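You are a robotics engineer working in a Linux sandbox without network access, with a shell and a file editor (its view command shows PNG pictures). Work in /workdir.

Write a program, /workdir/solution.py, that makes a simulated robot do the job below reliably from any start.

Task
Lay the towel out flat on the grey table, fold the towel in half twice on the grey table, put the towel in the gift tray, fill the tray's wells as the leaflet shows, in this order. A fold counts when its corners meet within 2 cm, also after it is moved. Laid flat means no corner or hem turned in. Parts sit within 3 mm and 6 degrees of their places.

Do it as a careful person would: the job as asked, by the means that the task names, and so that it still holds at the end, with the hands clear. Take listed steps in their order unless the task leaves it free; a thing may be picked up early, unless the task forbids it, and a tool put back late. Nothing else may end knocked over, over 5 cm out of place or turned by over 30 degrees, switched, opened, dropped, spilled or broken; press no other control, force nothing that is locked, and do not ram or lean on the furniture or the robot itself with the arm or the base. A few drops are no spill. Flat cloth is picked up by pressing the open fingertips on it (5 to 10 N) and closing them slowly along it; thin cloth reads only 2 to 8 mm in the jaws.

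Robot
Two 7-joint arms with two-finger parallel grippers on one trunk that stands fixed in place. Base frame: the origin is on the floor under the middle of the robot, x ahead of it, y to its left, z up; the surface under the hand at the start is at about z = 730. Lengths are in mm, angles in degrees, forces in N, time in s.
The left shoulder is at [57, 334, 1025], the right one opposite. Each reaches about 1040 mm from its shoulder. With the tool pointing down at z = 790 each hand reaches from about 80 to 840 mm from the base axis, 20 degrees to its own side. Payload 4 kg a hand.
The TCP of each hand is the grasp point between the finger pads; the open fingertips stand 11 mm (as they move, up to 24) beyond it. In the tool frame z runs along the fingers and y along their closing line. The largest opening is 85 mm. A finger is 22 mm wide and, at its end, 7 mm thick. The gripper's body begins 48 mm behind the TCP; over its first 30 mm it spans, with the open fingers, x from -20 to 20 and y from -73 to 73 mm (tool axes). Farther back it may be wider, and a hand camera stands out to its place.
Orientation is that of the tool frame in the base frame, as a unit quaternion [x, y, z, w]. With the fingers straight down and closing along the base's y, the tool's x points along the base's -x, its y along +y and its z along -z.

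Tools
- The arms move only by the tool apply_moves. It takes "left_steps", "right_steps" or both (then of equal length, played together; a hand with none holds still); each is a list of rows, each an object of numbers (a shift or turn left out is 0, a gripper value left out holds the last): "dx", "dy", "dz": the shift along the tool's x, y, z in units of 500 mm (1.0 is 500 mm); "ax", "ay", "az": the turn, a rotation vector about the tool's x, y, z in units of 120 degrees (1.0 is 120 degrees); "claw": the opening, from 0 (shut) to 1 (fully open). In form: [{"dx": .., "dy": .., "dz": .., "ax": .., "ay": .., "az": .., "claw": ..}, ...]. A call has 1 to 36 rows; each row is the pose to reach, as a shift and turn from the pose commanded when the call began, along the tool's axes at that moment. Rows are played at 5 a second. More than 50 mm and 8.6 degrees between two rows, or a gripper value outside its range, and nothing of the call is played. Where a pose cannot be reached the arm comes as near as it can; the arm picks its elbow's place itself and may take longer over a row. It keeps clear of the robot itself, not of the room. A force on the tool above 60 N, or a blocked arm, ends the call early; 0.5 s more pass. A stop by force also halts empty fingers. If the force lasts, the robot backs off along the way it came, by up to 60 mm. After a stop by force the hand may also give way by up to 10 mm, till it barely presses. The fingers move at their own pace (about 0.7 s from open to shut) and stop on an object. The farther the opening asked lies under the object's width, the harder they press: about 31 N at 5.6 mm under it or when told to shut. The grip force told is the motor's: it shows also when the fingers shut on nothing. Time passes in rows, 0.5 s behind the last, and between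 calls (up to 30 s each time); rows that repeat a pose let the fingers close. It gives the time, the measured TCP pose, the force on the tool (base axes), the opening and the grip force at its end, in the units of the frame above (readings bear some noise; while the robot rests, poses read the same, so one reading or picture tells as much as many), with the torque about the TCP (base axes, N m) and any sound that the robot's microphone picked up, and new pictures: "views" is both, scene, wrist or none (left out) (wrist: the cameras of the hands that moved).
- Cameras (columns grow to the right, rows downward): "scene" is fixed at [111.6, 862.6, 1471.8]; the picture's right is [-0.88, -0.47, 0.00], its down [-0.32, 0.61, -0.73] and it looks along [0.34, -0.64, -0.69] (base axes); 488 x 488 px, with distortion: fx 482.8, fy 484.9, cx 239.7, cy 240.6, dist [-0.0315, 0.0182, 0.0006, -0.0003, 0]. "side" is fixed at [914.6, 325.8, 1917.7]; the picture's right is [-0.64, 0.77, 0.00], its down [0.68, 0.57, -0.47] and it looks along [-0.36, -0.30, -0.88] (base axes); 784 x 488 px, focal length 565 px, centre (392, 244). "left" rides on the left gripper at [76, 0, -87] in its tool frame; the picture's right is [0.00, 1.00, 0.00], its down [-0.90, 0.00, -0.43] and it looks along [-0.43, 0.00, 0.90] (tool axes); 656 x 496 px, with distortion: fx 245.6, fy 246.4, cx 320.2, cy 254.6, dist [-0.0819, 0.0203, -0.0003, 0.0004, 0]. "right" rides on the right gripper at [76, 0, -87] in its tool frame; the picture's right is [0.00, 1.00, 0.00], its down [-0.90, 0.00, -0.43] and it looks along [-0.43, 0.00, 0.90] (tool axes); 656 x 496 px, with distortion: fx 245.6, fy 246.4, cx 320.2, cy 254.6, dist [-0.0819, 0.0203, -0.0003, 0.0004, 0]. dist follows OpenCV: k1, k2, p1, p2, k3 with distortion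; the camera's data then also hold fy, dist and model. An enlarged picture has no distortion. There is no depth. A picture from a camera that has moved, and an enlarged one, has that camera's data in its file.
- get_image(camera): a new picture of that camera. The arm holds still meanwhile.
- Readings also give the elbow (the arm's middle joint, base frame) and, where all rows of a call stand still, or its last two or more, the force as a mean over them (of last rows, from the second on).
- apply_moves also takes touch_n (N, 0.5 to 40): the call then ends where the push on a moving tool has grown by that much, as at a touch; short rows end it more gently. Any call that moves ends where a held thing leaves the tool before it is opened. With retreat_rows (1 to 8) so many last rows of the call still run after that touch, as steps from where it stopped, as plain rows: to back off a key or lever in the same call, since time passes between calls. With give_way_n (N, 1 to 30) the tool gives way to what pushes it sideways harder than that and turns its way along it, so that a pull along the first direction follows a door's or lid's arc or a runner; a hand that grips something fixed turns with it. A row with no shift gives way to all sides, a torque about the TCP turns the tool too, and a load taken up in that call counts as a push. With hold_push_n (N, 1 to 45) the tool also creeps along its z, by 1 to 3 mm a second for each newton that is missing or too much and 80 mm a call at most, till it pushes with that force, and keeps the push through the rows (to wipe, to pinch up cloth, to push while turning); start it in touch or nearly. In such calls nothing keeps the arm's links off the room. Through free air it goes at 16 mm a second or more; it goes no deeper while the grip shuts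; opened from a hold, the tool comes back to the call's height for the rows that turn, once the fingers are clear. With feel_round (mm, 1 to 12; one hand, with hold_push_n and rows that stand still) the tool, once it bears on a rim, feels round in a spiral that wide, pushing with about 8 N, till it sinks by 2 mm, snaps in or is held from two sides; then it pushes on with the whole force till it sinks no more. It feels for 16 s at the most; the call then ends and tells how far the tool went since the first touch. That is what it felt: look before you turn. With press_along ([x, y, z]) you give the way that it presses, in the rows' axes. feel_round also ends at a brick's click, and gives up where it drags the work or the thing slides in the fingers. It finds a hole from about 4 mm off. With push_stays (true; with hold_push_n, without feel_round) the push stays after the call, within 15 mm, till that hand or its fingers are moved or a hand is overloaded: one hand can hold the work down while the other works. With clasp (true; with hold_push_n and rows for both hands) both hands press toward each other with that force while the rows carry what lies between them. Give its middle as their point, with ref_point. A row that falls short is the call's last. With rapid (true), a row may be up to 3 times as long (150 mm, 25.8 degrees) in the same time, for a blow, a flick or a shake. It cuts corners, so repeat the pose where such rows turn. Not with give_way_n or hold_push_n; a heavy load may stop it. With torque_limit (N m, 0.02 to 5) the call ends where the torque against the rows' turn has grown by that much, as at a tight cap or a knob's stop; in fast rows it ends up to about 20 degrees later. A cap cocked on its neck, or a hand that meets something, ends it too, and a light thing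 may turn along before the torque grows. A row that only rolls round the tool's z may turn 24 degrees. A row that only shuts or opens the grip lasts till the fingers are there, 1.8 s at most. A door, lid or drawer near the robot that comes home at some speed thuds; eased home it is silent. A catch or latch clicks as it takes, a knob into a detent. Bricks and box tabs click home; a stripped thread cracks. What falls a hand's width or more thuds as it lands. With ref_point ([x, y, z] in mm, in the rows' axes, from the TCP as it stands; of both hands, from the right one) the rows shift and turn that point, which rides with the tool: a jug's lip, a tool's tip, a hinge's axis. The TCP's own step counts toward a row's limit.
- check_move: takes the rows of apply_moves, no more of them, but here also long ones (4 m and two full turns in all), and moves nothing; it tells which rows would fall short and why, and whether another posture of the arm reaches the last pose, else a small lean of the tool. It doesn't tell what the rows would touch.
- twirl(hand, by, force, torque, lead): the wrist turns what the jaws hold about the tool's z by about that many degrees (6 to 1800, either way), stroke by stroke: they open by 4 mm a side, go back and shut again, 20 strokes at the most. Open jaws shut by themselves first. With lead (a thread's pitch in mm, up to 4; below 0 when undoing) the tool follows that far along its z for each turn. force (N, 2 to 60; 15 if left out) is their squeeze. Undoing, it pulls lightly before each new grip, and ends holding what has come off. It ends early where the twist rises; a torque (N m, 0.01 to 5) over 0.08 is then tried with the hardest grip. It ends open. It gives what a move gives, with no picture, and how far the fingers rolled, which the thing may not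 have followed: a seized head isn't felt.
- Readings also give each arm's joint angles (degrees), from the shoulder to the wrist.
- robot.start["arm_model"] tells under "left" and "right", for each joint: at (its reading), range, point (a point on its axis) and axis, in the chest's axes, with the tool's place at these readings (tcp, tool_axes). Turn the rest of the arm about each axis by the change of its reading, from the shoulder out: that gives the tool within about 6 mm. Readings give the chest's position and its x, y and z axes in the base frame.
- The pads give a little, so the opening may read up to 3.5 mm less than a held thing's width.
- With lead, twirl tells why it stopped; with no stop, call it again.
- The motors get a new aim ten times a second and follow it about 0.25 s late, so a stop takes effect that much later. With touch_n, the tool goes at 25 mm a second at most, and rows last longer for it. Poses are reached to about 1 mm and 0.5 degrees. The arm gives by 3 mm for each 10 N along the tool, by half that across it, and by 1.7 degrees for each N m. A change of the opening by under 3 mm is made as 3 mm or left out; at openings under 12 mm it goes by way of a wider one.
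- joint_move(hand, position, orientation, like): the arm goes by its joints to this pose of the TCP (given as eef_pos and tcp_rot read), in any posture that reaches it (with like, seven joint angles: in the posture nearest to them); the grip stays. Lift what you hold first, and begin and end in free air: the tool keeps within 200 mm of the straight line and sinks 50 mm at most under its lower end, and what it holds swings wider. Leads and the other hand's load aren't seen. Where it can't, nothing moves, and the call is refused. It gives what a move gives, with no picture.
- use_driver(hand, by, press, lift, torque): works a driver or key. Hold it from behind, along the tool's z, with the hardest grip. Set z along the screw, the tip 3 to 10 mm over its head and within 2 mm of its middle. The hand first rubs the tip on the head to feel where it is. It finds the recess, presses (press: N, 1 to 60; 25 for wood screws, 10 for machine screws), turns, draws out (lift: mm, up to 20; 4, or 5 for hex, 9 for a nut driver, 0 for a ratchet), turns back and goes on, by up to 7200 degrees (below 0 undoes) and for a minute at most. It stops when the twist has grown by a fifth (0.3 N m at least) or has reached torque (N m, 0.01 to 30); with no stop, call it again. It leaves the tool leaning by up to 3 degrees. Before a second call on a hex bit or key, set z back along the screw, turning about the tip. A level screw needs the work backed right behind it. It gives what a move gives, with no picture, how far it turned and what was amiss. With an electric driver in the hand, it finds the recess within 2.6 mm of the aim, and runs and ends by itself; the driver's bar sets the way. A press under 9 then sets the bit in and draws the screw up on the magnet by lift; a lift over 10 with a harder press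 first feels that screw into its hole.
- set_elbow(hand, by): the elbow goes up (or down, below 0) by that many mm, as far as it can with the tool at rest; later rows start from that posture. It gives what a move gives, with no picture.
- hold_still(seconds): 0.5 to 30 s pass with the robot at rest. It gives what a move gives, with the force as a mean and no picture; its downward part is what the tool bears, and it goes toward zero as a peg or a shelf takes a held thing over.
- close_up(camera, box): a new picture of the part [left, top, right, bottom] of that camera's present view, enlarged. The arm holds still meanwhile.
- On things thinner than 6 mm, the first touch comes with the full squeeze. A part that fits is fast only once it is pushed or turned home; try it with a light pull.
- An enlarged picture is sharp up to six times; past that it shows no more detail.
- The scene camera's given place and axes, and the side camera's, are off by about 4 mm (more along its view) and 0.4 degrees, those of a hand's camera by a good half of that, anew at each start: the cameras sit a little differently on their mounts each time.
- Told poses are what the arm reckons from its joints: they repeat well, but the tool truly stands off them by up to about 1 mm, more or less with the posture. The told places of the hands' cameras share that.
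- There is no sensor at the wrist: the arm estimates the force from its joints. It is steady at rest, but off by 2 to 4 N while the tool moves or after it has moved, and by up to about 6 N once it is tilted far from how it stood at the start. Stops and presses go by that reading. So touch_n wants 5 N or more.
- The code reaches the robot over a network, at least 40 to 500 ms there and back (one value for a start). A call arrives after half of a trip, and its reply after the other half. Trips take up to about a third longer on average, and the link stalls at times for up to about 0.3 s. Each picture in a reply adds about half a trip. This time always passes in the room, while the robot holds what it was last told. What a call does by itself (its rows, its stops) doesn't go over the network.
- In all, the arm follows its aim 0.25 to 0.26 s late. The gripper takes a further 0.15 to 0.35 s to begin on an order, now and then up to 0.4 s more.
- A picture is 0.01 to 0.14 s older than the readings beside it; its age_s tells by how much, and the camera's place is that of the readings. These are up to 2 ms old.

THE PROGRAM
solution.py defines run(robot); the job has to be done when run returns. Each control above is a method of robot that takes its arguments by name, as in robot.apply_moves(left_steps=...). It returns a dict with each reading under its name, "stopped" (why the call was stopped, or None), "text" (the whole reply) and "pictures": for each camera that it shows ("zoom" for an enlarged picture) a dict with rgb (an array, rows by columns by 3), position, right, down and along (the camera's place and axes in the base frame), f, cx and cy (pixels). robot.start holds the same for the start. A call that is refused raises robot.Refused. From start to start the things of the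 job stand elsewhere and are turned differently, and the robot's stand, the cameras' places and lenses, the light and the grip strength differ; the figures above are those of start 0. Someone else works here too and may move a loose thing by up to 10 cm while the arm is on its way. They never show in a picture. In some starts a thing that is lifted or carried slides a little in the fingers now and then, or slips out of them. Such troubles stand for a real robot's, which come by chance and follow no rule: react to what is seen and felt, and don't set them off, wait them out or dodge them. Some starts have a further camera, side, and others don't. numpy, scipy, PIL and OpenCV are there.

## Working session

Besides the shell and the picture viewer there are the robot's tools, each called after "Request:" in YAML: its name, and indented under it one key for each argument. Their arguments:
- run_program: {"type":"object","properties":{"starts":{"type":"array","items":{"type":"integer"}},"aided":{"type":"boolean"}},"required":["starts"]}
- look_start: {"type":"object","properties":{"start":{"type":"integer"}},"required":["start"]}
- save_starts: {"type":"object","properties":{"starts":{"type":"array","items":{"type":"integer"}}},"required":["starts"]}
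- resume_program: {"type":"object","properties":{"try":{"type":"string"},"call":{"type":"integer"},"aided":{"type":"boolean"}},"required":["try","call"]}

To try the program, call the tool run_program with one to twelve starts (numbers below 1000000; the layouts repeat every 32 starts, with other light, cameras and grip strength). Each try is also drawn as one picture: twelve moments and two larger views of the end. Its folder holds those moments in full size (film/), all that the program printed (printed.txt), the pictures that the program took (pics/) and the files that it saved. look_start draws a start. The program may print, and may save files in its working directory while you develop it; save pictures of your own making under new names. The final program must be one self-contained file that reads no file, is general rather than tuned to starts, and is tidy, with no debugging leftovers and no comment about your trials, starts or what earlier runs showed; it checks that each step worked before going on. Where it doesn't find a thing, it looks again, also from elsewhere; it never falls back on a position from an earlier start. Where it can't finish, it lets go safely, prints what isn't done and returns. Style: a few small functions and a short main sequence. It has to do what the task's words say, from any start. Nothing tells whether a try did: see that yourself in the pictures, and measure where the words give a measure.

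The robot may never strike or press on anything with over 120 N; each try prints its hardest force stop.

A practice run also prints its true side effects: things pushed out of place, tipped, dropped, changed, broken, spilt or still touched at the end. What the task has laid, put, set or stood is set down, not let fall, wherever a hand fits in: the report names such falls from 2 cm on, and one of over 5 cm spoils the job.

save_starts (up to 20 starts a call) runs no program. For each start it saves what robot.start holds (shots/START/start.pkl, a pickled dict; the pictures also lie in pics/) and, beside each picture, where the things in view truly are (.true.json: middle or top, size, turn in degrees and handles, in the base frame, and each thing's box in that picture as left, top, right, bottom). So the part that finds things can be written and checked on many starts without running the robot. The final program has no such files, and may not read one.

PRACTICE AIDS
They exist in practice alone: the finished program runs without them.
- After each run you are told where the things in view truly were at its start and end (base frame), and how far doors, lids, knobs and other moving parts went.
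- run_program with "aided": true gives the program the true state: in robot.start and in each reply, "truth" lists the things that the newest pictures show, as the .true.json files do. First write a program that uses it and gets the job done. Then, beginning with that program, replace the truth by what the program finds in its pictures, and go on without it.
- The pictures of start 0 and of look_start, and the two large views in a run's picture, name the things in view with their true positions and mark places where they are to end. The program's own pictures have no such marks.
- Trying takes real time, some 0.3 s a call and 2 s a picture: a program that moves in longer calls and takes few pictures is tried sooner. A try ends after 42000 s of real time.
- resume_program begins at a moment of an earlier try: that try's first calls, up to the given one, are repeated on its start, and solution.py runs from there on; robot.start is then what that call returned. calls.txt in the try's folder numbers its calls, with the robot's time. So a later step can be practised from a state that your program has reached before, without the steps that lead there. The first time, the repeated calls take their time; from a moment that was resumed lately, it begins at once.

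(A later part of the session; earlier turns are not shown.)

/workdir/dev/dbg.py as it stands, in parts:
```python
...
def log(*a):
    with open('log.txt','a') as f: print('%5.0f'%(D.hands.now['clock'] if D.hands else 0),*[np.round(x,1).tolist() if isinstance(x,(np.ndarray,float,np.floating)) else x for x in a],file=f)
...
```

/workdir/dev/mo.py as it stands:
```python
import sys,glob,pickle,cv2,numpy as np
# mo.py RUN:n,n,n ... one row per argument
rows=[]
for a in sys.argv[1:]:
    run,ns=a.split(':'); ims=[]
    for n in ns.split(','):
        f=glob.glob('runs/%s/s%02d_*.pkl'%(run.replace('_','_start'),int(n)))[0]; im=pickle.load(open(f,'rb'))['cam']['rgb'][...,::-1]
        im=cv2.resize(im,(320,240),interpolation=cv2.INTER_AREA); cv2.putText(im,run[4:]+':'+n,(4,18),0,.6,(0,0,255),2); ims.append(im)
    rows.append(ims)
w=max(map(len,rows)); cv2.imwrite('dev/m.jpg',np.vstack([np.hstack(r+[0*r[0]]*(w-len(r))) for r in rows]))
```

Request:
run_program:
  starts: [243,250,246,248,225,229,230,244,247]
  aided: true

```text
start 243: the program ran to its end; ended at 425 s after 217 calls; force stops 0; side effects: none; picture: runs/172_start243/film.png
truly, at the start (base frame, mm): towel middle [655.0, 48.0, 754.0], its own corners [[632.0, 175.0, 731.0], [611.0, 33.0, 731.0], [566.0, -81.0, 736.0], [753.0, 91.0, 749.0]], 21% lying open; grey table top [715.0, 55.0, 730.0], turned -90.0 degrees; gift tray top [575.0, -249.0, 735.0], turned -90.0 degrees; cedar block middle [525.0, 372.0, 752.0], turned -154.0 degrees; cedar block middle [676.0, 504.0, 752.0], turned -70.0 degrees; soap bar middle [816.0, 382.0, 752.0], turned -81.0 degrees; teal mending spool middle [703.0, 414.0, 753.0], turned 175.0 degrees; yellow mending spool middle [493.0, 306.0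, 753.0], turned -145.0 degrees; cream mending spool middle [536.0, 515.0, 753.0], turned -84.0 degrees; gift tray middle [575.0, -275.0, 745.0], turned -90.0 degrees
truly, at the end (base frame, mm): towel middle [631.0, 124.0, 735.0], its own corners [[583.0, 274.0, 743.0], [691.0, -88.0, 749.0], [482.0, -42.0, 733.0], [607.0, 304.0, 731.0]], 61% lying open; grey table top [715.0, 55.0, 730.0], turned -90.0 degrees; gift tray top [575.0, -249.0, 735.0], turned -90.0 degrees; cedar block middle [735.0, 457.0, 752.0], turned -148.0 degrees; cedar block middle [676.0, 504.0, 752.0], turned -70.0 degrees; soap bar middle [816.0, 382.0, 752.0], turned -81.0 degrees; teal mending spool middle [601.0, 458.0, 753.0], turned -179.0 degrees; yellow mending spool middle [465.0, 457.0, 753.0], turned -125.0 degrees; cream mending spool middle [536.0, 515.0, 753.0], turned -84.0 degrees; gift tray middle [575.0, -275.0, 745.0], turned -90.0 degrees; hand wheel middle [450.0, -560.0, 761.0], turned 90.0 degrees
Beginning anew at 341 s: the corners did not meet in the second fold.
Not done: folding and packing the towel (the towel would not lie flat and fold evenly).

start 250: the program ran to its end; ended at 477 s after 239 calls; force stops 0; side effects: none; picture: runs/172_start250/film.png
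truly, at the start (base frame, mm): towel middle [414.0, -1.0, 753.0], its own corners [[404.0, 143.0, 737.0], [375.0, 1.0, 731.0], [326.0, -24.0, 731.0], [517.0, 6.0, 731.0]], 20% lying open; grey table top [565.0, 5.0, 730.0], turned -90.0 degrees; gift tray top [425.0, -299.0, 735.0], turned -90.0 degrees; cedar block middle [479.0, 286.0, 752.0], turned 26.0 degrees; cedar block middle [300.0, 400.0, 752.0], turned 58.0 degrees; soap bar middle [378.0, 249.0, 752.0], turned -126.0 degrees; teal mending spool middle [540.0, 374.0, 753.0], turned 180.0 degrees; yellow mending spool middle [599.0, 300.0, 753.0], turned -43.0 degrees; cream mending spool middle [511.0, 446.0, 753.0], turned 46.0 degrees; gift tray leaflet middle [707.0, -87.0, 863.0], turned -83.0 degrees; gift tray middle [425.0, -325.0, 745.0], turned -90.0 degrees
truly, at the end (base frame, mm): towel middle [419.0, -310.0, 741.0], its own corners [[325.0, -233.0, 738.0], [323.0, -234.0, 750.0], [329.0, -232.0, 736.0], [329.0, -231.0, 738.0]], 25% lying open; grey table top [565.0, 5.0, 730.0], turned -90.0 degrees; gift tray top [425.0, -299.0, 735.0], turned -90.0 degrees; cedar block middle [677.0, 287.0, 752.0], turned 29.0 degrees; cedar block middle [300.0, 400.0, 752.0], turned 58.0 degrees; soap bar middle [361.0, 452.0, 752.0], turned -90.0 degrees; teal mending spool middle [587.0, 407.0, 753.0], turned -177.0 degrees; yellow mending spool middle [436.0, 407.0, 753.0], turned -29.0 degrees; cream mending spool middle [511.0, 446.0, 753.0], turned 46.0 degrees; gift tray middle [425.0, -325.0, 745.0], turned -90.0 degrees; stretcher middle [480.0, -582.0, 747.0], turned 0.0 degrees; hand wheel middle [300.0, -610.0, 761.0], turned 90.0 degrees; gift tray leaflet middle [707.0, -87.0, 863.0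], turned -83.0 degrees; loom beam middle [474.0, -640.0, 743.0], turned -90.0 degrees
Done: the folded towel is in the gift tray and the six wells are filled.

start 246: the program ran to its end; ended at 420 s after 213 calls; force stops 0; side effects: none; picture: runs/172_start246/film.png
truly, at the start (base frame, mm): towel middle [576.0, 51.0, 752.0], its own corners [[590.0, 168.0, 736.0], [540.0, 40.0, 731.0], [532.0, -47.0, 783.0], [669.0, 89.0, 731.0]], 20% lying open; gift tray top [475.0, -249.0, 735.0], turned -90.0 degrees; cedar block middle [369.0, 294.0, 752.0], turned 116.0 degrees; cedar block middle [544.0, 421.0, 752.0], turned -22.0 degrees; soap bar middle [435.0, 342.0, 752.0], turned 169.0 degrees; teal mending spool middle [629.0, 298.0, 753.0], turned -98.0 degrees; yellow mending spool middle [501.0, 329.0, 753.0], turned 156.0 degrees; cream mending spool middle [338.0, 414.0, 753.0], turned 80.0 degrees; gift tray leaflet middle [785.0, -171.0, 863.0], turned -99.0 degrees; gift tray middle [475.0, -275.0, 745.0], turned -90.0 degrees
truly, at the end (base frame, mm): towel middle [475.0, 154.0, 734.0], its own corners [[377.0, 226.0, 733.0], [378.0, 225.0, 731.0], [384.0, 220.0, 754.0], [384.0, 237.0, 741.0]], 26% lying open; grey table top [615.0, 55.0, 730.0], turned -90.0 degrees; gift tray top [475.0, -249.0, 735.0], turned -90.0 degrees; cedar block middle [426.0, 453.0, 752.0], turned 141.0 degrees; cedar block middle [530.0, 455.0, 752.0], turned -17.0 degrees; soap bar middle [697.0, 483.0, 752.0], turned 180.0 degrees; teal mending spool middle [726.0, 335.0, 753.0], turned -95.0 degrees; yellow mending spool middle [620.0, 454.0, 753.0], turned 172.0 degrees; cream mending spool middle [336.0, 454.0, 753.0], turned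 88.0 degrees; gift tray middle [475.0, -275.0, 745.0], turned -90.0 degrees; hand wheel middle [350.0, -560.0, 761.0], turned 90.0 degrees; stretcher middle [530.0, -532.0, 747.0], turned 0.0 degrees; loom beam middle [524.0, -590.0, 743.0], turned -90.0 degrees
Beginning anew at 413 s: the corners did not meet in the second fold.
Not done: folding and packing the towel (the towel would not lie flat and fold evenly).

start 248: the program ran to its end; ended at 529 s after 252 calls; force stops 0; side effects: none; picture: runs/172_start248/film.png
truly, at the start (base frame, mm): towel middle [549.0, -28.0, 752.0], its own corners [[571.0, 80.0, 731.0], [506.0, -35.0, 731.0], [442.0, -136.0, 731.0], [601.0, 15.0, 731.0]], 21% lying open; grey table top [615.0, -45.0, 730.0], turned -90.0 degrees; gift tray top [475.0, -349.0, 735.0], turned -90.0 degrees; cedar block middle [427.0, 353.0, 752.0], turned -21.0 degrees; cedar block middle [449.0, 283.0, 752.0], turned -99.0 degrees; soap bar middle [493.0, 399.0, 752.0], turned 71.0 degrees; teal mending spool middle [659.0, 214.0, 753.0], turned -62.0 degrees; yellow mending spool middle [347.0, 159.0, 753.0], turned 47.0 degrees; cream mending spool middle [474.0, 210.0, 753.0], turned -58.0 degrees; gift tray middle [475.0, -375.0, 745.0], turned -90.0 degrees; gift tray leaflet middle [769.0, -184.0, 863.0], turned -99.0 degrees
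truly, at the end (base frame, mm): towel middle [460.0, 81.0, 735.0], its own corners [[383.0, 167.0, 733.0], [385.0, 166.0, 731.0], [379.0, 160.0, 762.0], [375.0, 170.0, 738.0]], 26% lying open; grey table top [615.0, -45.0, 730.0], turned -90.0 degrees; gift tray top [475.0, -349.0, 735.0], turned -90.0 degrees; cedar block middle [427.0, 353.0, 752.0], turned -21.0 degrees; cedar block middle [650.0, 389.0, 752.0], turned -87.0 degrees; soap bar middle [493.0, 399.0, 752.0], turned 71.0 degrees; teal mending spool middle [725.0, 239.0, 753.0], turned -59.0 degrees; yellow mending spool middle [350.0, 389.0, 753.0], turned 90.0 degrees; cream mending spool middle [575.0, 359.0, 753.0], turned -38.0 degrees; gift tray middle [475.0, -375.0, 745.0], turned -90.0 degrees; hand wheel middle [350.0, -660.0, 761.0], turned 90.0 degrees; stretcher middle [530.0, -632.0, 747.0], turned 0.0 degrees
Beginning anew at 521 s: the corners did not meet in the second fold.
Not done: folding and packing the towel (the towel would not lie flat and fold evenly).

start 225: the program ran to its end; ended at 444 s after 225 calls; force stops 0; side effects: none; picture: runs/172_start225/film.png
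truly, at the start (base frame, mm): towel middle [557.0, -58.0, 751.0], its own corners [[573.0, 53.0, 731.0], [525.0, -92.0, 731.0], [456.0, -161.0, 741.0], [654.0, -21.0, 731.0]], 20% lying open; grey table top [615.0, -45.0, 730.0], turned -90.0 degrees; gift tray top [475.0, -349.0, 735.0], turned -90.0 degrees; cedar block middle [347.0, 434.0, 752.0], turned 171.0 degrees; cedar block middle [622.0, 221.0, 752.0], turned 43.0 degrees; soap bar middle [709.0, 178.0, 752.0], turned -76.0 degrees; teal mending spool middle [532.0, 305.0, 753.0], turned -134.0 degrees; yellow mending spool middle [347.0, 288.0, 753.0], turned -57.0 degrees; cream mending spool middle [633.0, 308.0, 753.0], turned 132.0 degrees; gift tray leaflet middle [774.0, -142.0, 863.0], turned -79.0 degrees; gift tray middle [475.0, -375.0, 745.0], turned -90.0 degrees
truly, at the end (base frame, mm): towel middle [463.0, -361.0, 740.0], its own corners [[361.0, -299.0, 737.0], [364.0, -298.0, 736.0], [362.0, -297.0, 749.0], [361.0, -293.0, 738.0]], 25% lying open; grey table top [615.0, -45.0, 730.0], turned -90.0 degrees; gift tray top [475.0, -350.0, 735.0], turned -90.0 degrees; cedar block middle [347.0, 434.0, 752.0], turned 171.0 degrees; cedar block middle [725.0, 265.0, 752.0], turned 48.0 degrees; soap bar middle [709.0, 178.0, 752.0], turned -76.0 degrees; teal mending spool middle [529.0, 357.0, 753.0], turned -127.0 degrees; yellow mending spool middle [365.0, 357.0, 753.0], turned -44.0 degrees; cream mending spool middle [635.0, 357.0, 753.0], turned 137.0 degrees; gift tray middle [475.0, -376.0, 745.0], turned -90.0 degrees; stretcher middle [530.0, -632.0, 747.0], turned 0.0 degrees; hand wheel middle [350.0, -660.0, 761.0], turned 90.0 degrees; gift tray leaflet middle [774.0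, -142.0, 863.0], turned -79.0 degrees; loom beam middle [524.0, -690.0, 743.0], turned -90.0 degrees
Done: the folded towel is in the gift tray and the six wells are filled.

start 229: the program ran to its end; ended at 460 s after 227 calls; force stops 0; side effects: none; picture: runs/172_start229/film.png
truly, at the start (base frame, mm): towel middle [459.0, 95.0, 753.0], its own corners [[422.0, 207.0, 736.0], [425.0, 84.0, 731.0], [418.0, -11.0, 732.0], [524.0, 160.0, 731.0]], 20% lying open; grey table top [615.0, 55.0, 730.0], turned -90.0 degrees; gift tray top [475.0, -249.0, 735.0], turned -90.0 degrees; cedar block middle [469.0, 332.0, 752.0], turned 77.0 degrees; cedar block middle [436.0, 454.0, 752.0], turned 10.0 degrees; soap bar middle [614.0, 397.0, 752.0], turned -32.0 degrees; teal mending spool middle [359.0, 399.0, 753.0], turned 163.0 degrees; yellow mending spool middle [526.0, 377.0, 753.0], turned -126.0 degrees; cream mending spool middle [524.0, 494.0, 753.0], turned -127.0 degrees; gift tray middle [475.0, -275.0, 745.0], turned -90.0 degrees; gift tray leaflet middle [794.0, -121.0, 863.0], turned -87.0 degrees
truly, at the end (base frame, mm): towel middle [463.0, -260.0, 741.0], its own corners [[367.0, -191.0, 737.0], [369.0, -192.0, 736.0], [366.0, -193.0, 747.0], [365.0, -185.0, 738.0]], 24% lying open; grey table top [615.0, 55.0, 730.0], turned -90.0 degrees; gift tray top [475.0, -249.0, 735.0], turned -90.0 degrees; cedar block middle [683.0, 458.0, 752.0], turned 88.0 degrees; cedar block middle [436.0, 454.0, 752.0], turned 10.0 degrees; soap bar middle [725.0, 383.0, 752.0], turned -35.0 degrees; teal mending spool middle [351.0, 459.0, 753.0], turned 173.0 degrees; yellow mending spool middle [607.0, 488.0, 753.0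], turned -116.0 degrees; cream mending spool middle [524.0, 494.0, 753.0], turned -127.0 degrees; gift tray middle [475.0, -275.0, 745.0], turned -90.0 degrees; stretcher middle [530.0, -532.0, 747.0], turned 0.0 degrees; hand wheel middle [350.0, -560.0, 761.0], turned 90.0 degrees; gift tray leaflet middle [794.0, -121.0, 863.0], turned -87.0 degrees; loom beam middle [524.0, -590.0, 743.0], turned -90.0 degrees
Done: the folded towel is in the gift tray and the six wells are filled.

start 230: the program ran to its end; ended at 405 s after 178 calls; force stops 0; side effects: none; picture: runs/172_start230/film.png
truly, at the start (base frame, mm): towel middle [497.0, -68.0, 756.0], its own corners [[511.0, 44.0, 731.0], [452.0, -47.0, 731.0], [393.0, -111.0, 743.0], [596.0, -40.0, 731.0]], 21% lying open; grey table top [565.0, -45.0, 730.0], turned -90.0 degrees; gift tray top [425.0, -349.0, 735.0], turned -90.0 degrees; cedar block middle [327.0, 319.0, 752.0], turned -8.0 degrees; cedar block middle [381.0, 304.0, 752.0], turned 8.0 degrees; soap bar middle [298.0, 372.0, 752.0], turned 112.0 degrees; teal mending spool middle [658.0, 248.0, 753.0], turned 84.0 degrees; yellow mending spool middle [512.0, 356.0, 753.0], turned -8.0 degrees; cream mending spool middle [717.0, 111.0, 753.0], turned 107.0 degrees; gift tray leaflet middle [734.0, -264.0, 863.0], turned -79.0 degrees; gift tray middle [425.0, -375.0, 745.0], turned -90.0 degrees
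truly, at the end (base frame, mm): towel middle [413.0, 40.0, 741.0], its own corners [[279.0, 30.0, 731.0], [502.0, 229.0, 731.0], [351.0, 102.0, 731.0], [389.0, -186.0, 731.0]], 43% lying open; grey table top [565.0, -45.0, 730.0], turned -90.0 degrees; gift tray top [425.0, -349.0, 735.0], turned -90.0 degrees; cedar block middle [376.0, 391.0, 752.0], turned 5.0 degrees; cedar block middle [451.0, 421.0, 752.0], turned 25.0 degrees; soap bar middle [298.0, 372.0, 752.0], turned 112.0 degrees; teal mending spool middle [658.0, 248.0, 753.0], turned 84.0 degrees; yellow mending spool middle [512.0, 356.0, 753.0], turned -8.0 degrees; cream mending spool middle [717.0, 111.0, 753.0], turned 107.0 degrees; hand wheel middle [300.0, -660.0, 761.0], turned 90.0 degrees; stretcher middle [480.0, -632.0, 747.0], turned 0.0 degrees; loom beam middle [474.0, -690.0, 743.0], turned -90.0 degrees; gift tray middle [425.0, -375.0, 745.0], turned -90.0 degrees; thumb nut middle [300.0, -730.0, 736.0], turned -90.0 degrees; cross rail middle [480.0, -748.0, 736.0], turned 0.0 degrees; thumb nut middle [300.0, -790.0, 736.0], turned -90.0 degrees
Not done: folding and packing the towel (the towel would not lie flat and fold evenly).

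start 244: the program ran to its end; ended at 590 s after 263 calls; force stops 0; side effects: none; picture: runs/172_start244/film.png
truly, at the start (base frame, mm): towel middle [484.0, 94.0, 753.0], its own corners [[462.0, 194.0, 739.0], [444.0, 107.0, 731.0], [433.0, -15.0, 733.0], [578.0, 149.0, 731.0]], 22% lying open; grey table top [565.0, 5.0, 730.0], turned -90.0 degrees; gift tray top [425.0, -299.0, 735.0], turned -90.0 degrees; cedar block middle [370.0, 342.0, 752.0], turned -162.0 degrees; cedar block middle [311.0, 316.0, 752.0], turned -40.0 degrees; soap bar middle [426.0, 263.0, 752.0], turned 3.0 degrees; teal mending spool middle [335.0, 401.0, 753.0], turned 8.0 degrees; yellow mending spool middle [462.0, 389.0, 753.0], turned 90.0 degrees; cream mending spool middle [674.0, 270.0, 753.0], turned 144.0 degrees; gift tray leaflet middle [757.0, -105.0, 863.0], turned -89.0 degrees; gift tray middle [425.0, -325.0, 745.0], turned -90.0 degrees
truly, at the end (base frame, mm): towel middle [418.0, 140.0, 737.0], its own corners [[339.0, 192.0, 731.0], [346.0, 198.0, 732.0], [349.0, 233.0, 731.0], [348.0, 226.0, 740.0]], 25% lying open; grey table top [565.0, 5.0, 730.0], turned -90.0 degrees; gift tray top [425.0, -299.0, 735.0], turned -90.0 degrees; cedar block middle [542.0, 408.0, 752.0], turned -154.0 degrees; cedar block middle [406.0, 454.0, 752.0], turned -19.0 degrees; soap bar middle [631.0, 405.0, 752.0], turned 21.0 degrees; teal mending spool middle [335.0, 401.0, 753.0], turned 8.0 degrees; yellow mending spool middle [462.0, 389.0, 753.0], turned 90.0 degrees; cream mending spool middle [674.0, 270.0, 753.0], turned 144.0 degrees; gift tray middle [425.0, -325.0, 745.0], turned -90.0 degrees; stretcher middle [480.0, -582.0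, 747.0], turned 0.0 degrees; hand wheel middle [300.0, -610.0, 761.0], turned 90.0 degrees; loom beam middle [474.0, -640.0, 743.0], turned -90.0 degrees
Beginning anew at 579 s: the corners did not meet in the second fold.
Not done: folding and packing the towel (the towel would not lie flat and fold evenly).

start 247: the program ran to its end; ended at 420 s after 183 calls; force stops 0; side effects: none; picture: runs/172_start247/film.png
truly, at the start (base frame, mm): towel middle [392.0, -114.0, 751.0], its own corners [[381.0, -12.0, 731.0], [357.0, -121.0, 731.0], [330.0, -241.0, 735.0], [421.0, -87.0, 731.0]], 20% lying open; grey table top [565.0, -195.0, 730.0], turned -90.0 degrees; gift tray top [425.0, -499.0, 735.0], turned -90.0 degrees; cedar block middle [351.0, 117.0, 752.0], turned 35.0 degrees; cedar block middle [354.0, 203.0, 752.0], turned 96.0 degrees; soap bar middle [464.0, 166.0, 752.0], turned 60.0 degrees; teal mending spool middle [618.0, 206.0, 753.0], turned -159.0 degrees; yellow mending spool middle [697.0, 110.0, 753.0], turned -80.0 degrees; cream mending spool middle [602.0, -36.0, 753.0], turned 102.0 degrees; gift tray leaflet middle [720.0, -466.0, 863.0], turned -87.0 degrees; gift tray middle [425.0, -525.0, 745.0], turned -90.0 degrees; stretcher middle [480.0, -782.0, 747.0], turned 0.0 degrees
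truly, at the end (base frame, mm): towel middle [395.0, -148.0, 734.0], its own corners [[556.0, -341.0, 731.0], [518.0, 57.0, 731.0], [228.0, 37.0, 730.0], [302.0, -278.0, 731.0]], 89% lying open; grey table top [565.0, -195.0, 730.0], turned -90.0 degrees; gift tray top [425.0, -499.0, 735.0], turned -90.0 degrees; cedar block middle [421.0, 256.0, 752.0], turned 58.0 degrees; cedar block middle [354.0, 203.0, 752.0], turned 96.0 degrees; soap bar middle [495.0, 211.0, 752.0], turned 67.0 degrees; teal mending spool middle [618.0, 206.0, 753.0], turned -159.0 degrees; yellow mending spool middle [697.0, 110.0, 753.0], turned -80.0 degrees; cream mending spool middle [705.0, 196.0, 753.0], turned 124.0 degrees
Not done: folding and packing the towel (the towel would not lie flat and fold evenly).
```

```bash
cd /workdir; for s in 243 250 246 248 225 229 244; do echo == $s; sed -n '/drawn/,$p' runs/172_start$s/log.txt | grep -v "towel #\|hem \|stretch\|hang" | cut -c1-130 | sed 's/short //; s/true //; s/  */ /g' | head -34; done
```

```text
== 243
 186 drawn True 2.0 2.9
 202 views #103 [207, 295, 201, 302] open 0.50 1,-3 -6,8 -5.5
 205 s15 0 0/1 2,2,8 1,4,1
 208 s16 3 8/6 8,5,4 2,-2,3
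 227 views #117 [205, 296, 203, 299] open 0.51 1,-2 -7,3 -2.5
 231 s19 0 0/1 -9,2,8 -10,4,1
 233 s20 3 3/1 9,0,3 1,-1,2
 252 regrip 28 r 6.7
 252 pinch l(661,-17) lean 0 w 4.3 F 6 r(486,-5) lean 0 w 6.7 F 5
 256 C over 490,192,20 487,194,15 488,244,1 495,240,3 w 4.3 6.4
 297 s22 3 20/20 4,18,21 3,-6,10 6,2,3 0,0,1 max 28
 310 s23 3 21/20 3,19,22 1,-6,6 5,3,3 0,1,1 max 30
 315 s25 3 22/21 3,19,22 1,-6,6 5,3,3 0,0,1 max 30
 328 s26 3 26/16 7,11,24 6,-8,6 8,1,3 3,1,1 max 26
 339 smooth 3
 341 s27 3 12/10 -11,11,20 -3,-12,5 0,-1,3 -4,-1,1 max 29
 341 even 28.0 #175
 357 pinch l(488,264) lean 0 w 0.0 F 0
 365 pinch l(488,264) lean 0 w 0.0 F 0
 374 pinch l(488,264) lean 0 w 9.9 F 0
 387 trail left
 389 shake_out
 404 pinch l(639,274) lean 0 w 4.1 F 7 r(557,-62) lean 0 w 4.1 F 5
 425 END real 1453
== 250
 259 drawn True 2.4 2.4
 274 views #137 [211, 297, 206, 301] open 0.50 1,-3 2,4 -3.5
 278 s20 0 2/0 -11,-1,5 -12,1,1
 280 s21 3 6/7 -12,4,2 -10,0,1
 299 views #151 [209, 301, 208, 300] open 0.50 -3,4 1,-4 4.0
 302 s24 0 4/3 -11,3,5 -8,0,1
 305 s25 3 0/2 -12,-1,2 -11,2,1
 324 regrip 28 r 7.9
 330 regrip 36 r 5.9
 330 pinch l(520,-72) lean 0 w 6.8 F 6 r(341,-69) lean 0 w 5.9 F 7
 334 C over 331,129,27 333,130,14 333,179,1 333,183,2 w 4.0 5.3
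 379 s27 3 18/19 -1,8,16 -3,3,5 0,-5,2 0,0,1 max 19
 392 s28 3 6/8 2,-2,16 -2,1,3 1,-5,3 1,-1,1 max 15
 397 s30 3 8/9 0,0,16 -4,3,3 0,-3,3 0,0,1 max 15
 409 crimp
 412 s31 3 8/10 0,0,13 -4,2,4 0,-4,3 0,-1,1 max 12
 412 even 8.5 #204
 417 tray [427.3, -324.5, -0.1] match 0.00 contrast 0.00
 435 pinch l(336,112) lean 0 w 7.3 F 10 r(518,101) lean 0 w 7.3 F 5
 456 tray [427.2, -324.6, -0.1] match 0.00 contrast 0.00
 461 s34 3 18/16 -2,15,20 0,4,9 4,1,8 4,3,6 max 19
 473 s35 3 8/10 -1,3,20 0,2,8 4,0,8 4,1,6 max 15
 473 even 8.0 #235
 475 in tray True
 477 END real 1682
== 246
 311 drawn True 2.4 2.4
 327 views #169 [210, 297, 204, 296] open 0.51 -2,0 1,-1 0.5
 331 s21 0 2/2 -10,-1,5 -9,-2,1
 333 s22 3 0/0 -13,1,4 -11,1,2
 348 pinch l(566,-20) lean 0 w 4.4 F 6 r(387,-17) lean 0 w 4.0 F 6
 353 C over 374,227,5 376,226,3 378,178,14 375,178,24 w 4.0 4.0
 396 s24 3 20/22 0,1,16 1,15,13 -4,0,3 -2,2,1 max 18
 410 s25 3 18/19 3,13,24 3,-3,11 -3,7,3 -2,8,1 max 24
 420 END real 1343
== 248
 394 drawn True 2.3 2.3
 409 views #189 [209, 296, 205, 295] open 0.51 -3,-1 3,-1 0.0
 413 s22 0 2/2 -5,-1,1 -8,0,1
 415 s23 3 0/0 -10,-2,6 -7,-3,5
 429 pinch l(560,-117) lean 0 w 3.7 F 5 r(382,-111) lean 0 w 5.3 F 13
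 433 C over 375,131,7 377,132,6 374,80,12 371,80,17 w 3.7 4.4
 476 s25 3 24/24 -1,6,17 0,19,12 3,0,9 5,0,7 max 20
 489 s26 3 26/22 2,15,27 1,-3,9 5,-3,3 7,-4,2 max 32
 494 s28 3 30/24 -3,18,27 -5,0,9 -1,0,3 0,-2,2 max 32
 508 s29 3 21/18 5,7,30 1,-3,10 9,-1,3 11,-1,1 max 30
 521 s30 3 21/20 9,6,32 4,-3,8 12,0,3 14,0,1 max 32
 521 even 28.0 #246
 529 END real 1889
== 225
 232 drawn True 2.2 2.2
 248 views #127 [211, 299, 209, 298] open 0.50 -5,-1 4,-3 1.0
 252 s16 0 4/4 -12,3,3 -8,0,1
 254 s17 3 1/0 -9,2,2 -4,1,1
 268 pinch l(567,-123) lean 0 w 4.1 F 6 r(386,-120) lean 0 w 7.0 F 7
 273 C over 379,128,3 382,127,1 379,79,14 383,80,47 w 4.1 3.3
 316 s19 3 17/16 4,10,15 0,0,4 1,0,3 3,1,1 max 16
 330 s20 3 17/16 4,8,17 1,0,4 1,0,3 4,0,1 max 17
 335 s22 3 16/16 4,8,17 1,0,4 1,0,3 4,0,1 max 17
 348 s23 3 18/16 5,9,18 0,0,4 1,0,3 4,1,1 max 18
 362 s24 3 9/8 5,2,13 1,-2,4 2,-1,3 5,0,1 max 12
 373 crimp
 375 s25 3 6/8 4,2,11 1,-2,4 3,-1,3 6,0,1 max 10
 375 even 6.0 #190
 380 tray [474.2, -375.7, 0.1] match 0.00 contrast 0.00
 398 pinch l(385,56) lean 0 w 9.2 F 9 r(567,44) lean 0 w 8.5 F 6
 421 tray [474.4, -376.4, -0.1] match 0.00 contrast 0.00
 425 s28 3 22/19 -1,19,16 0,2,8 0,4,7 3,2,6 max 20
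 439 s29 3 8/10 0,2,19 0,-1,8 0,4,7 2,3,6 max 13
 439 even 8.5 #221
 441 in tray True
 444 END real 1536
== 229
 280 drawn True 2.5 2.5
 295 views #145 [210, 302, 208, 295] open 0.51 -3,-5 -1,-5 0.0
 299 s19 0 4/2 -5,2,11 -6,-2,1
 302 s20 3 4/3 -8,7,2 -5,2,1
 315 pinch l(566,-23) lean 0 w 4.0 F 4 r(387,-17) lean 0 w 6.8 F 7
 320 C over 380,225,2 383,229,1 389,179,23 388,176,33 w 4.0 6.8
 361 s22 3 16/20 1,12,13 0,2,7 1,1,3 2,1,1 max 16
 375 s23 3 12/16 4,5,18 4,0,2 0,2,2 5,1,1 max 17
 380 s25 3 12/16 3,5,18 3,0,2 0,2,2 4,1,1 max 17
 392 crimp
 394 s26 3 9/13 3,6,11 4,1,3 0,-1,2 5,2,1 max 12
 394 even 8.7 #192
 398 tray [473.8, -273.0, 0.1] match 0.00 contrast 0.00
 417 pinch l(387,158) lean 0 w 11.2 F 6 r(564,150) lean 0 w 7.2 F 4
 440 tray [473.4, -272.8, 0.0] match 0.00 contrast 0.00
 444 s29 3 16/18 0,13,16 1,-1,8 1,1,7 3,1,6 max 17
 456 s30 3 8/13 1,4,17 0,-3,8 2,2,7 4,3,6 max 12
 456 even 8.0 #223
 458 in tray True
 460 END real 1548
== 244
 369 drawn True 3.1 2.9
 387 views #175 [209, 295, 207, 301] open 0.50 3,10 -1,-4 -7.0
 391 s22 0 -1/1 1,0,2 2,3,1
 394 s23 3 10/9 6,0,1 3,10,1
 419 views #189 [208, 297, 209, 297] open 0.50 2,4 -1,-4 -4.0
 423 s26 0 -1/1 1,0,2 2,3,1
 426 s27 3 2/3 5,-1,1 3,2,1
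 448 regrip 28 r 8.4
 455 regrip 36 r 8.4
 463 regrip 44 r 5.3
 463 pinch l(514,-70) lean 0 w 5.3 F 8 r(336,-68) lean 0 w 5.3 F 9
 468 C over 329,180,1 327,176,1 329,127,20 325,128,13 w 5.3 4.3
 520 s29 3 28/31 -6,20,16 -7,5,13 -4,2,1 -2,-1,1 max 26
 536 s30 3 36/40 0,20,32 0,-1,6 3,0,2 4,-2,1 max 38
 544 s33 3 42/40 -4,24,32 -8,2,6 -4,3,2 -3,1,1 max 38
 555 STOP row 1 (left hand): the held thing left the tool at [346.5, 181.2, 759.8] [380.2, -342.6, 1044.9]
 562 s34 3 27/26 3,4,45 -1,2,5 0,23,3 0,28,1 max 50
 579 s35 3 8/21 6,3,10 7,31,2 1,38,1 6,-3,1 max 42
 579 even 29.2 #257
 590 END real 1862
```

```bash
cd /workdir && cat > dev/k11.py <<'E'
import re,glob,numpy as np
rows={}
for f in sorted(glob.glob('runs/1[3-7]?_start*/log.txt')):
    prev=None; act='jog'
    for l in open(f):
        t=l[5:].strip()
        m=re.match(r'short s\d+ 3 (\S+) true (.*) max (\d+)',t)
        if m:
            c=np.array([[int(x) for x in p.split(',')] for p in m.group(2).split()]); c[:,2]-=c[:,2].min()
            if len(c)!=4: prev=None; continue
            top=c[0] if c[0,1]+.5*c[0,2]>c[1,1]+.5*c[1,2] or c[1,2]<8 else c[1]
            cur=(m.group(1),top,int(m.group(3)))
            if prev: rows.setdefault(act,[]).append((prev[1][2],'%s %s v%d z%d m%d > %s v%d z%d m%d'%(f[5:-8].replace('_start','_'),prev[0],*prev[1][1:],prev[2],cur[0],*cur[1][1:],cur[2])))
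            prev=cur; act='jog'
        elif t.startswith(('crimp','smooth')): act=t.split()[0]
        elif t.startswith(('even','pinch')): prev=None
        elif 'towel #' in t: act='look'
for a in('crimp','smooth','jog'):
    print('==',a,len(rows[a])); print('\n'.join(s for z,s in sorted(rows[a]) if z>=(18 if a!='smooth' else 0)))
E
python3 dev/k11.py; python3 dev/mo.py 172_243:22,23,26,27 172_246:24,25 172_248:25,26,29,30 172_244:29,30,34
```

```text
== crimp 32
166_235 13/14 v3 z18 m18 > 6/12 v0 z11 m13
166_227 4/20 v10 z22 m34 > 3/15 v6 z15 m33
169_229 20/26 v10 z23 m26 > 14/20 v9 z17 m22
169_230 24/26 v11 z29 m40 > 18/26 v11 z14 m52
== smooth 5
159_222 32/19 v28 z3 m34 > 28/18 v26 z4 m34
159_222 18/12 v19 z4 m31 > 16/12 v16 z5 m28
159_222 18/10 v16 z5 m25 > 15/14 v14 z5 m26
159_222 43/34 v42 z5 m43 > 43/32 v41 z5 m43
172_243 26/16 v11 z23 m26 > 12/10 v11 z19 m29
== jog 152
139_79 25/19 v14 z18 m26 > 15/14 v5 z17 m19
159_217 26/28 v24 z18 m30 > 26/28 v18 z31 m40
166_233 19/18 v6 z18 m19 > 8/10 v-1 z10 m14
166_235 14/20 v3 z18 m22 > 7/12 v3 z4 m16
139_76 33/26 v28 z19 m32 > 32/26 v27 z20 m30
159_217 15/14 v11 z19 m21 > 14/14 v9 z20 m22
159_217 18/18 v15 z19 m24 > 15/14 v11 z19 m21
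166_227 14/14 v4 z19 m37 > 12/14 v3 z15 m37
166_227 20/18 v10 z19 m37 > 14/14 v4 z19 m37
166_229 20/20 v14 z19 m24 > 10/12 v5 z15 m20
169_240 19/20 v8 z19 m21 > 14/18 v7 z10 m16
139_76 32/26 v27 z20 m30 > 20/19 v13 z21 m23
159_217 14/14 v9 z20 m22 > 12/12 v10 z16 m18
169_229 24/24 v20 z20 m23 > 24/25 v15 z31 m33
172_243 20/20 v18 z20 m28 > 21/20 v19 z21 m30
139_76 20/19 v13 z21 m23 > 18/21 v13 z12 m17
169_230 28/25 v21 z21 m28 > 23/24 v12 z32 m38
172_243 22/21 v19 z21 m30 > 26/16 v11 z23 m26
169_229 20/24 v11 z24 m27 > 20/26 v10 z23 m26
172_248 30/24 v18 z25 m32 > 21/18 v7 z29 m30
172_248 21/18 v7 z29 m30 > 21/20 v6 z31 m32
169_229 24/25 v15 z31 m33 > 20/24 v11 z24 m27
172_244 42/40 v24 z31 m38 > 27/26 v4 z44 m50
166_228 31/30 v15 z32 m35 > 21/28 v6 z32 m38
169_230 23/24 v12 z32 m38 > 24/26 v11 z29 m40
172_244 27/26 v4 z44 m50 > 8/21 v3 z9 m42
```

View /workdir/dev/m.jpg

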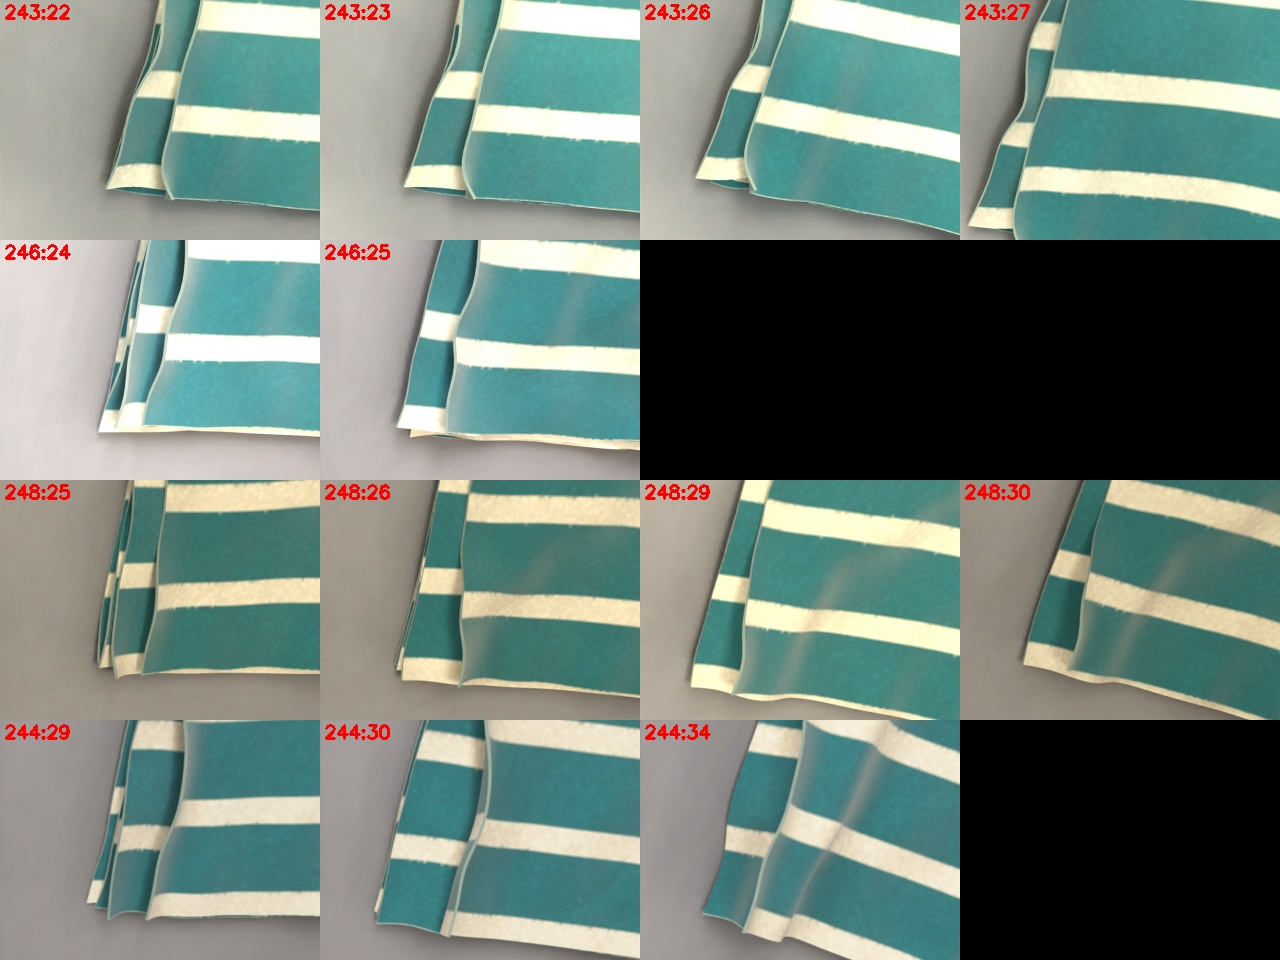

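```bash
cd /workdir && cat >> dev/k11.py <<'E'
print('#####'); print('\n'.join(s for z,s in sorted(rows['crimp']) if z<18))
print('-- jogs from reading >=19'); print('\n'.join(sorted(s for z,s in rows['jog'] if z<18 and s[:3]>='159' and int(s.split()[1].split('/')[0])>=19)))
E
python3 dev/k11.py | sed -n '/#####/,$p'
```

```text
#####
169_225 11/14 v9 z2 m24 > 7/10 v4 z2 m23
169_223 10/12 v3 z4 m11 > 11/13 v4 z5 m13
159_210 10/12 v3 z5 m11 > 6/10 v-4 z7 m7
159_222 16/12 v16 z5 m28 > 18/10 v16 z5 m25
166_232 4/12 v1 z5 m7 > 9/15 v1 z11 m11
159_203 16/18 v-3 z6 m19 > 14/19 v-3 z11 m18
159_74 12/14 v-5 z6 m12 > 9/13 v2 z10 m11
166_226 12/13 v6 z6 m10 > 8/10 v2 z5 m6
166_231 10/21 v3 z6 m10 > 5/17 v-3 z9 m10
159_218 6/8 v0 z9 m11 > 3/4 v-2 z6 m9
166_233 8/10 v-1 z10 m14 > 2/6 v-7 z13 m14
159_83 11/10 v7 z11 m12 > 8/6 v5 z8 m11
169_228 12/12 v6 z11 m19 > 10/12 v-2 z10 m18
159_200 14/14 v9 z12 m16 > 14/16 v11 z12 m17
159_216 12/9 v8 z12 m27 > 10/10 v8 z9 m29
159_219 12/13 v7 z12 m14 > 11/10 v6 z10 m13
169_237 13/15 v7 z12 m13 > 12/12 v8 z8 m13
172_225 9/8 v2 z12 m12 > 6/8 v2 z10 m10
159_76 12/12 v4 z13 m15 > 10/12 v4 z11 m13
169_240 13/15 v3 z13 m14 > 13/14 v4 z13 m15
166_224 6/7 v-2 z14 m14 > 3/6 v-4 z13 m13
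166_225 19/24 v12 z14 m23 > 14/16 v11 z7 m19
158_216 22/22 v22 z15 m24 > 24/19 v21 z14 m24
166_229 10/12 v5 z15 m20 > 8/12 v2 z12 m21
169_234 13/14 v3 z15 m15 > 10/11 v4 z12 m14
172_250 8/9 v0 z15 m15 > 8/10 v0 z12 m12
159_217 12/12 v10 z16 m18 > 13/13 v9 z17 m18
172_229 12/16 v5 z17 m17 > 9/13 v6 z10 m12
-- jogs from reading >=19
159_200 20/20 v16 z13 m19 > 17/18 v13 z13 m18
159_203 24/23 v7 z11 m26 > 18/19 v2 z9 m22
159_216 22/18 v9 z17 m25 > 10/10 v3 z13 m26
159_217 31/26 v30 z13 m29 > 26/28 v24 z18 m30
159_218 24/20 v20 z6 m24 > 14/16 v9 z8 m17
159_219 19/16 v12 z10 m18 > 9/9 v0 z14 m14
159_222 19/17 v17 z15 m23 > 17/15 v12 z11 m20
159_222 28/18 v26 z4 m34 > 18/12 v19 z4 m31
159_222 43/32 v41 z5 m43 > 19/17 v17 z15 m23
159_76 20/19 v13 z11 m15 > 12/12 v3 z11 m12
159_83 31/26 v27 z8 m30 > 1/12 v2 z6 m23
166_224 20/20 v10 z15 m20 > 6/7 v-2 z14 m14
166_224 24/21 v18 z15 m21 > 13/13 v5 z16 m16
166_225 20/22 v13 z11 m19 > 21/22 v14 z13 m18
166_225 20/24 v13 z14 m20 > 19/24 v12 z14 m23
166_225 21/22 v14 z13 m18 > 20/24 v13 z14 m20
166_226 24/22 v2 z4 m16 > 12/14 v4 z5 m7
166_227 20/20 v14 z15 m33 > 4/20 v10 z22 m34
166_227 24/22 v17 z14 m38 > 20/18 v10 z19 m37
166_228 22/24 v15 z13 m17 > 31/30 v15 z32 m35
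166_231 19/32 v8 z15 m18 > 10/21 v3 z6 m10
166_231 22/31 v11 z12 m18 > 19/32 v8 z15 m18
166_231 23/22 v12 z8 m13 > 10/14 v3 z5 m7
166_235 23/26 v15 z14 m24 > 14/20 v3 z18 m22
166_235 32/28 v25 z9 m25 > 23/26 v15 z14 m24
169_228 23/24 v3 z8 m18 > 12/15 v5 z10 m18
169_230 22/21 v20 z15 m20 > 28/25 v21 z21 m28
169_234 21/20 v11 z15 m20 > 13/14 v3 z15 m15
169_234 24/21 v18 z14 m20 > 12/14 v5 z14 m14
169_240 19/20 v9 z13 m18 > 13/15 v3 z13 m14
169_240 26/22 v19 z10 m21 > 19/20 v8 z19 m21
172_225 22/19 v19 z10 m20 > 8/10 v2 z13 m13
172_244 28/31 v20 z15 m26 > 36/40 v20 z31 m38
172_246 20/22 v15 z12 m18 > 18/19 v13 z23 m24
172_248 24/24 v6 z10 m20 > 26/22 v15 z25 m32
```

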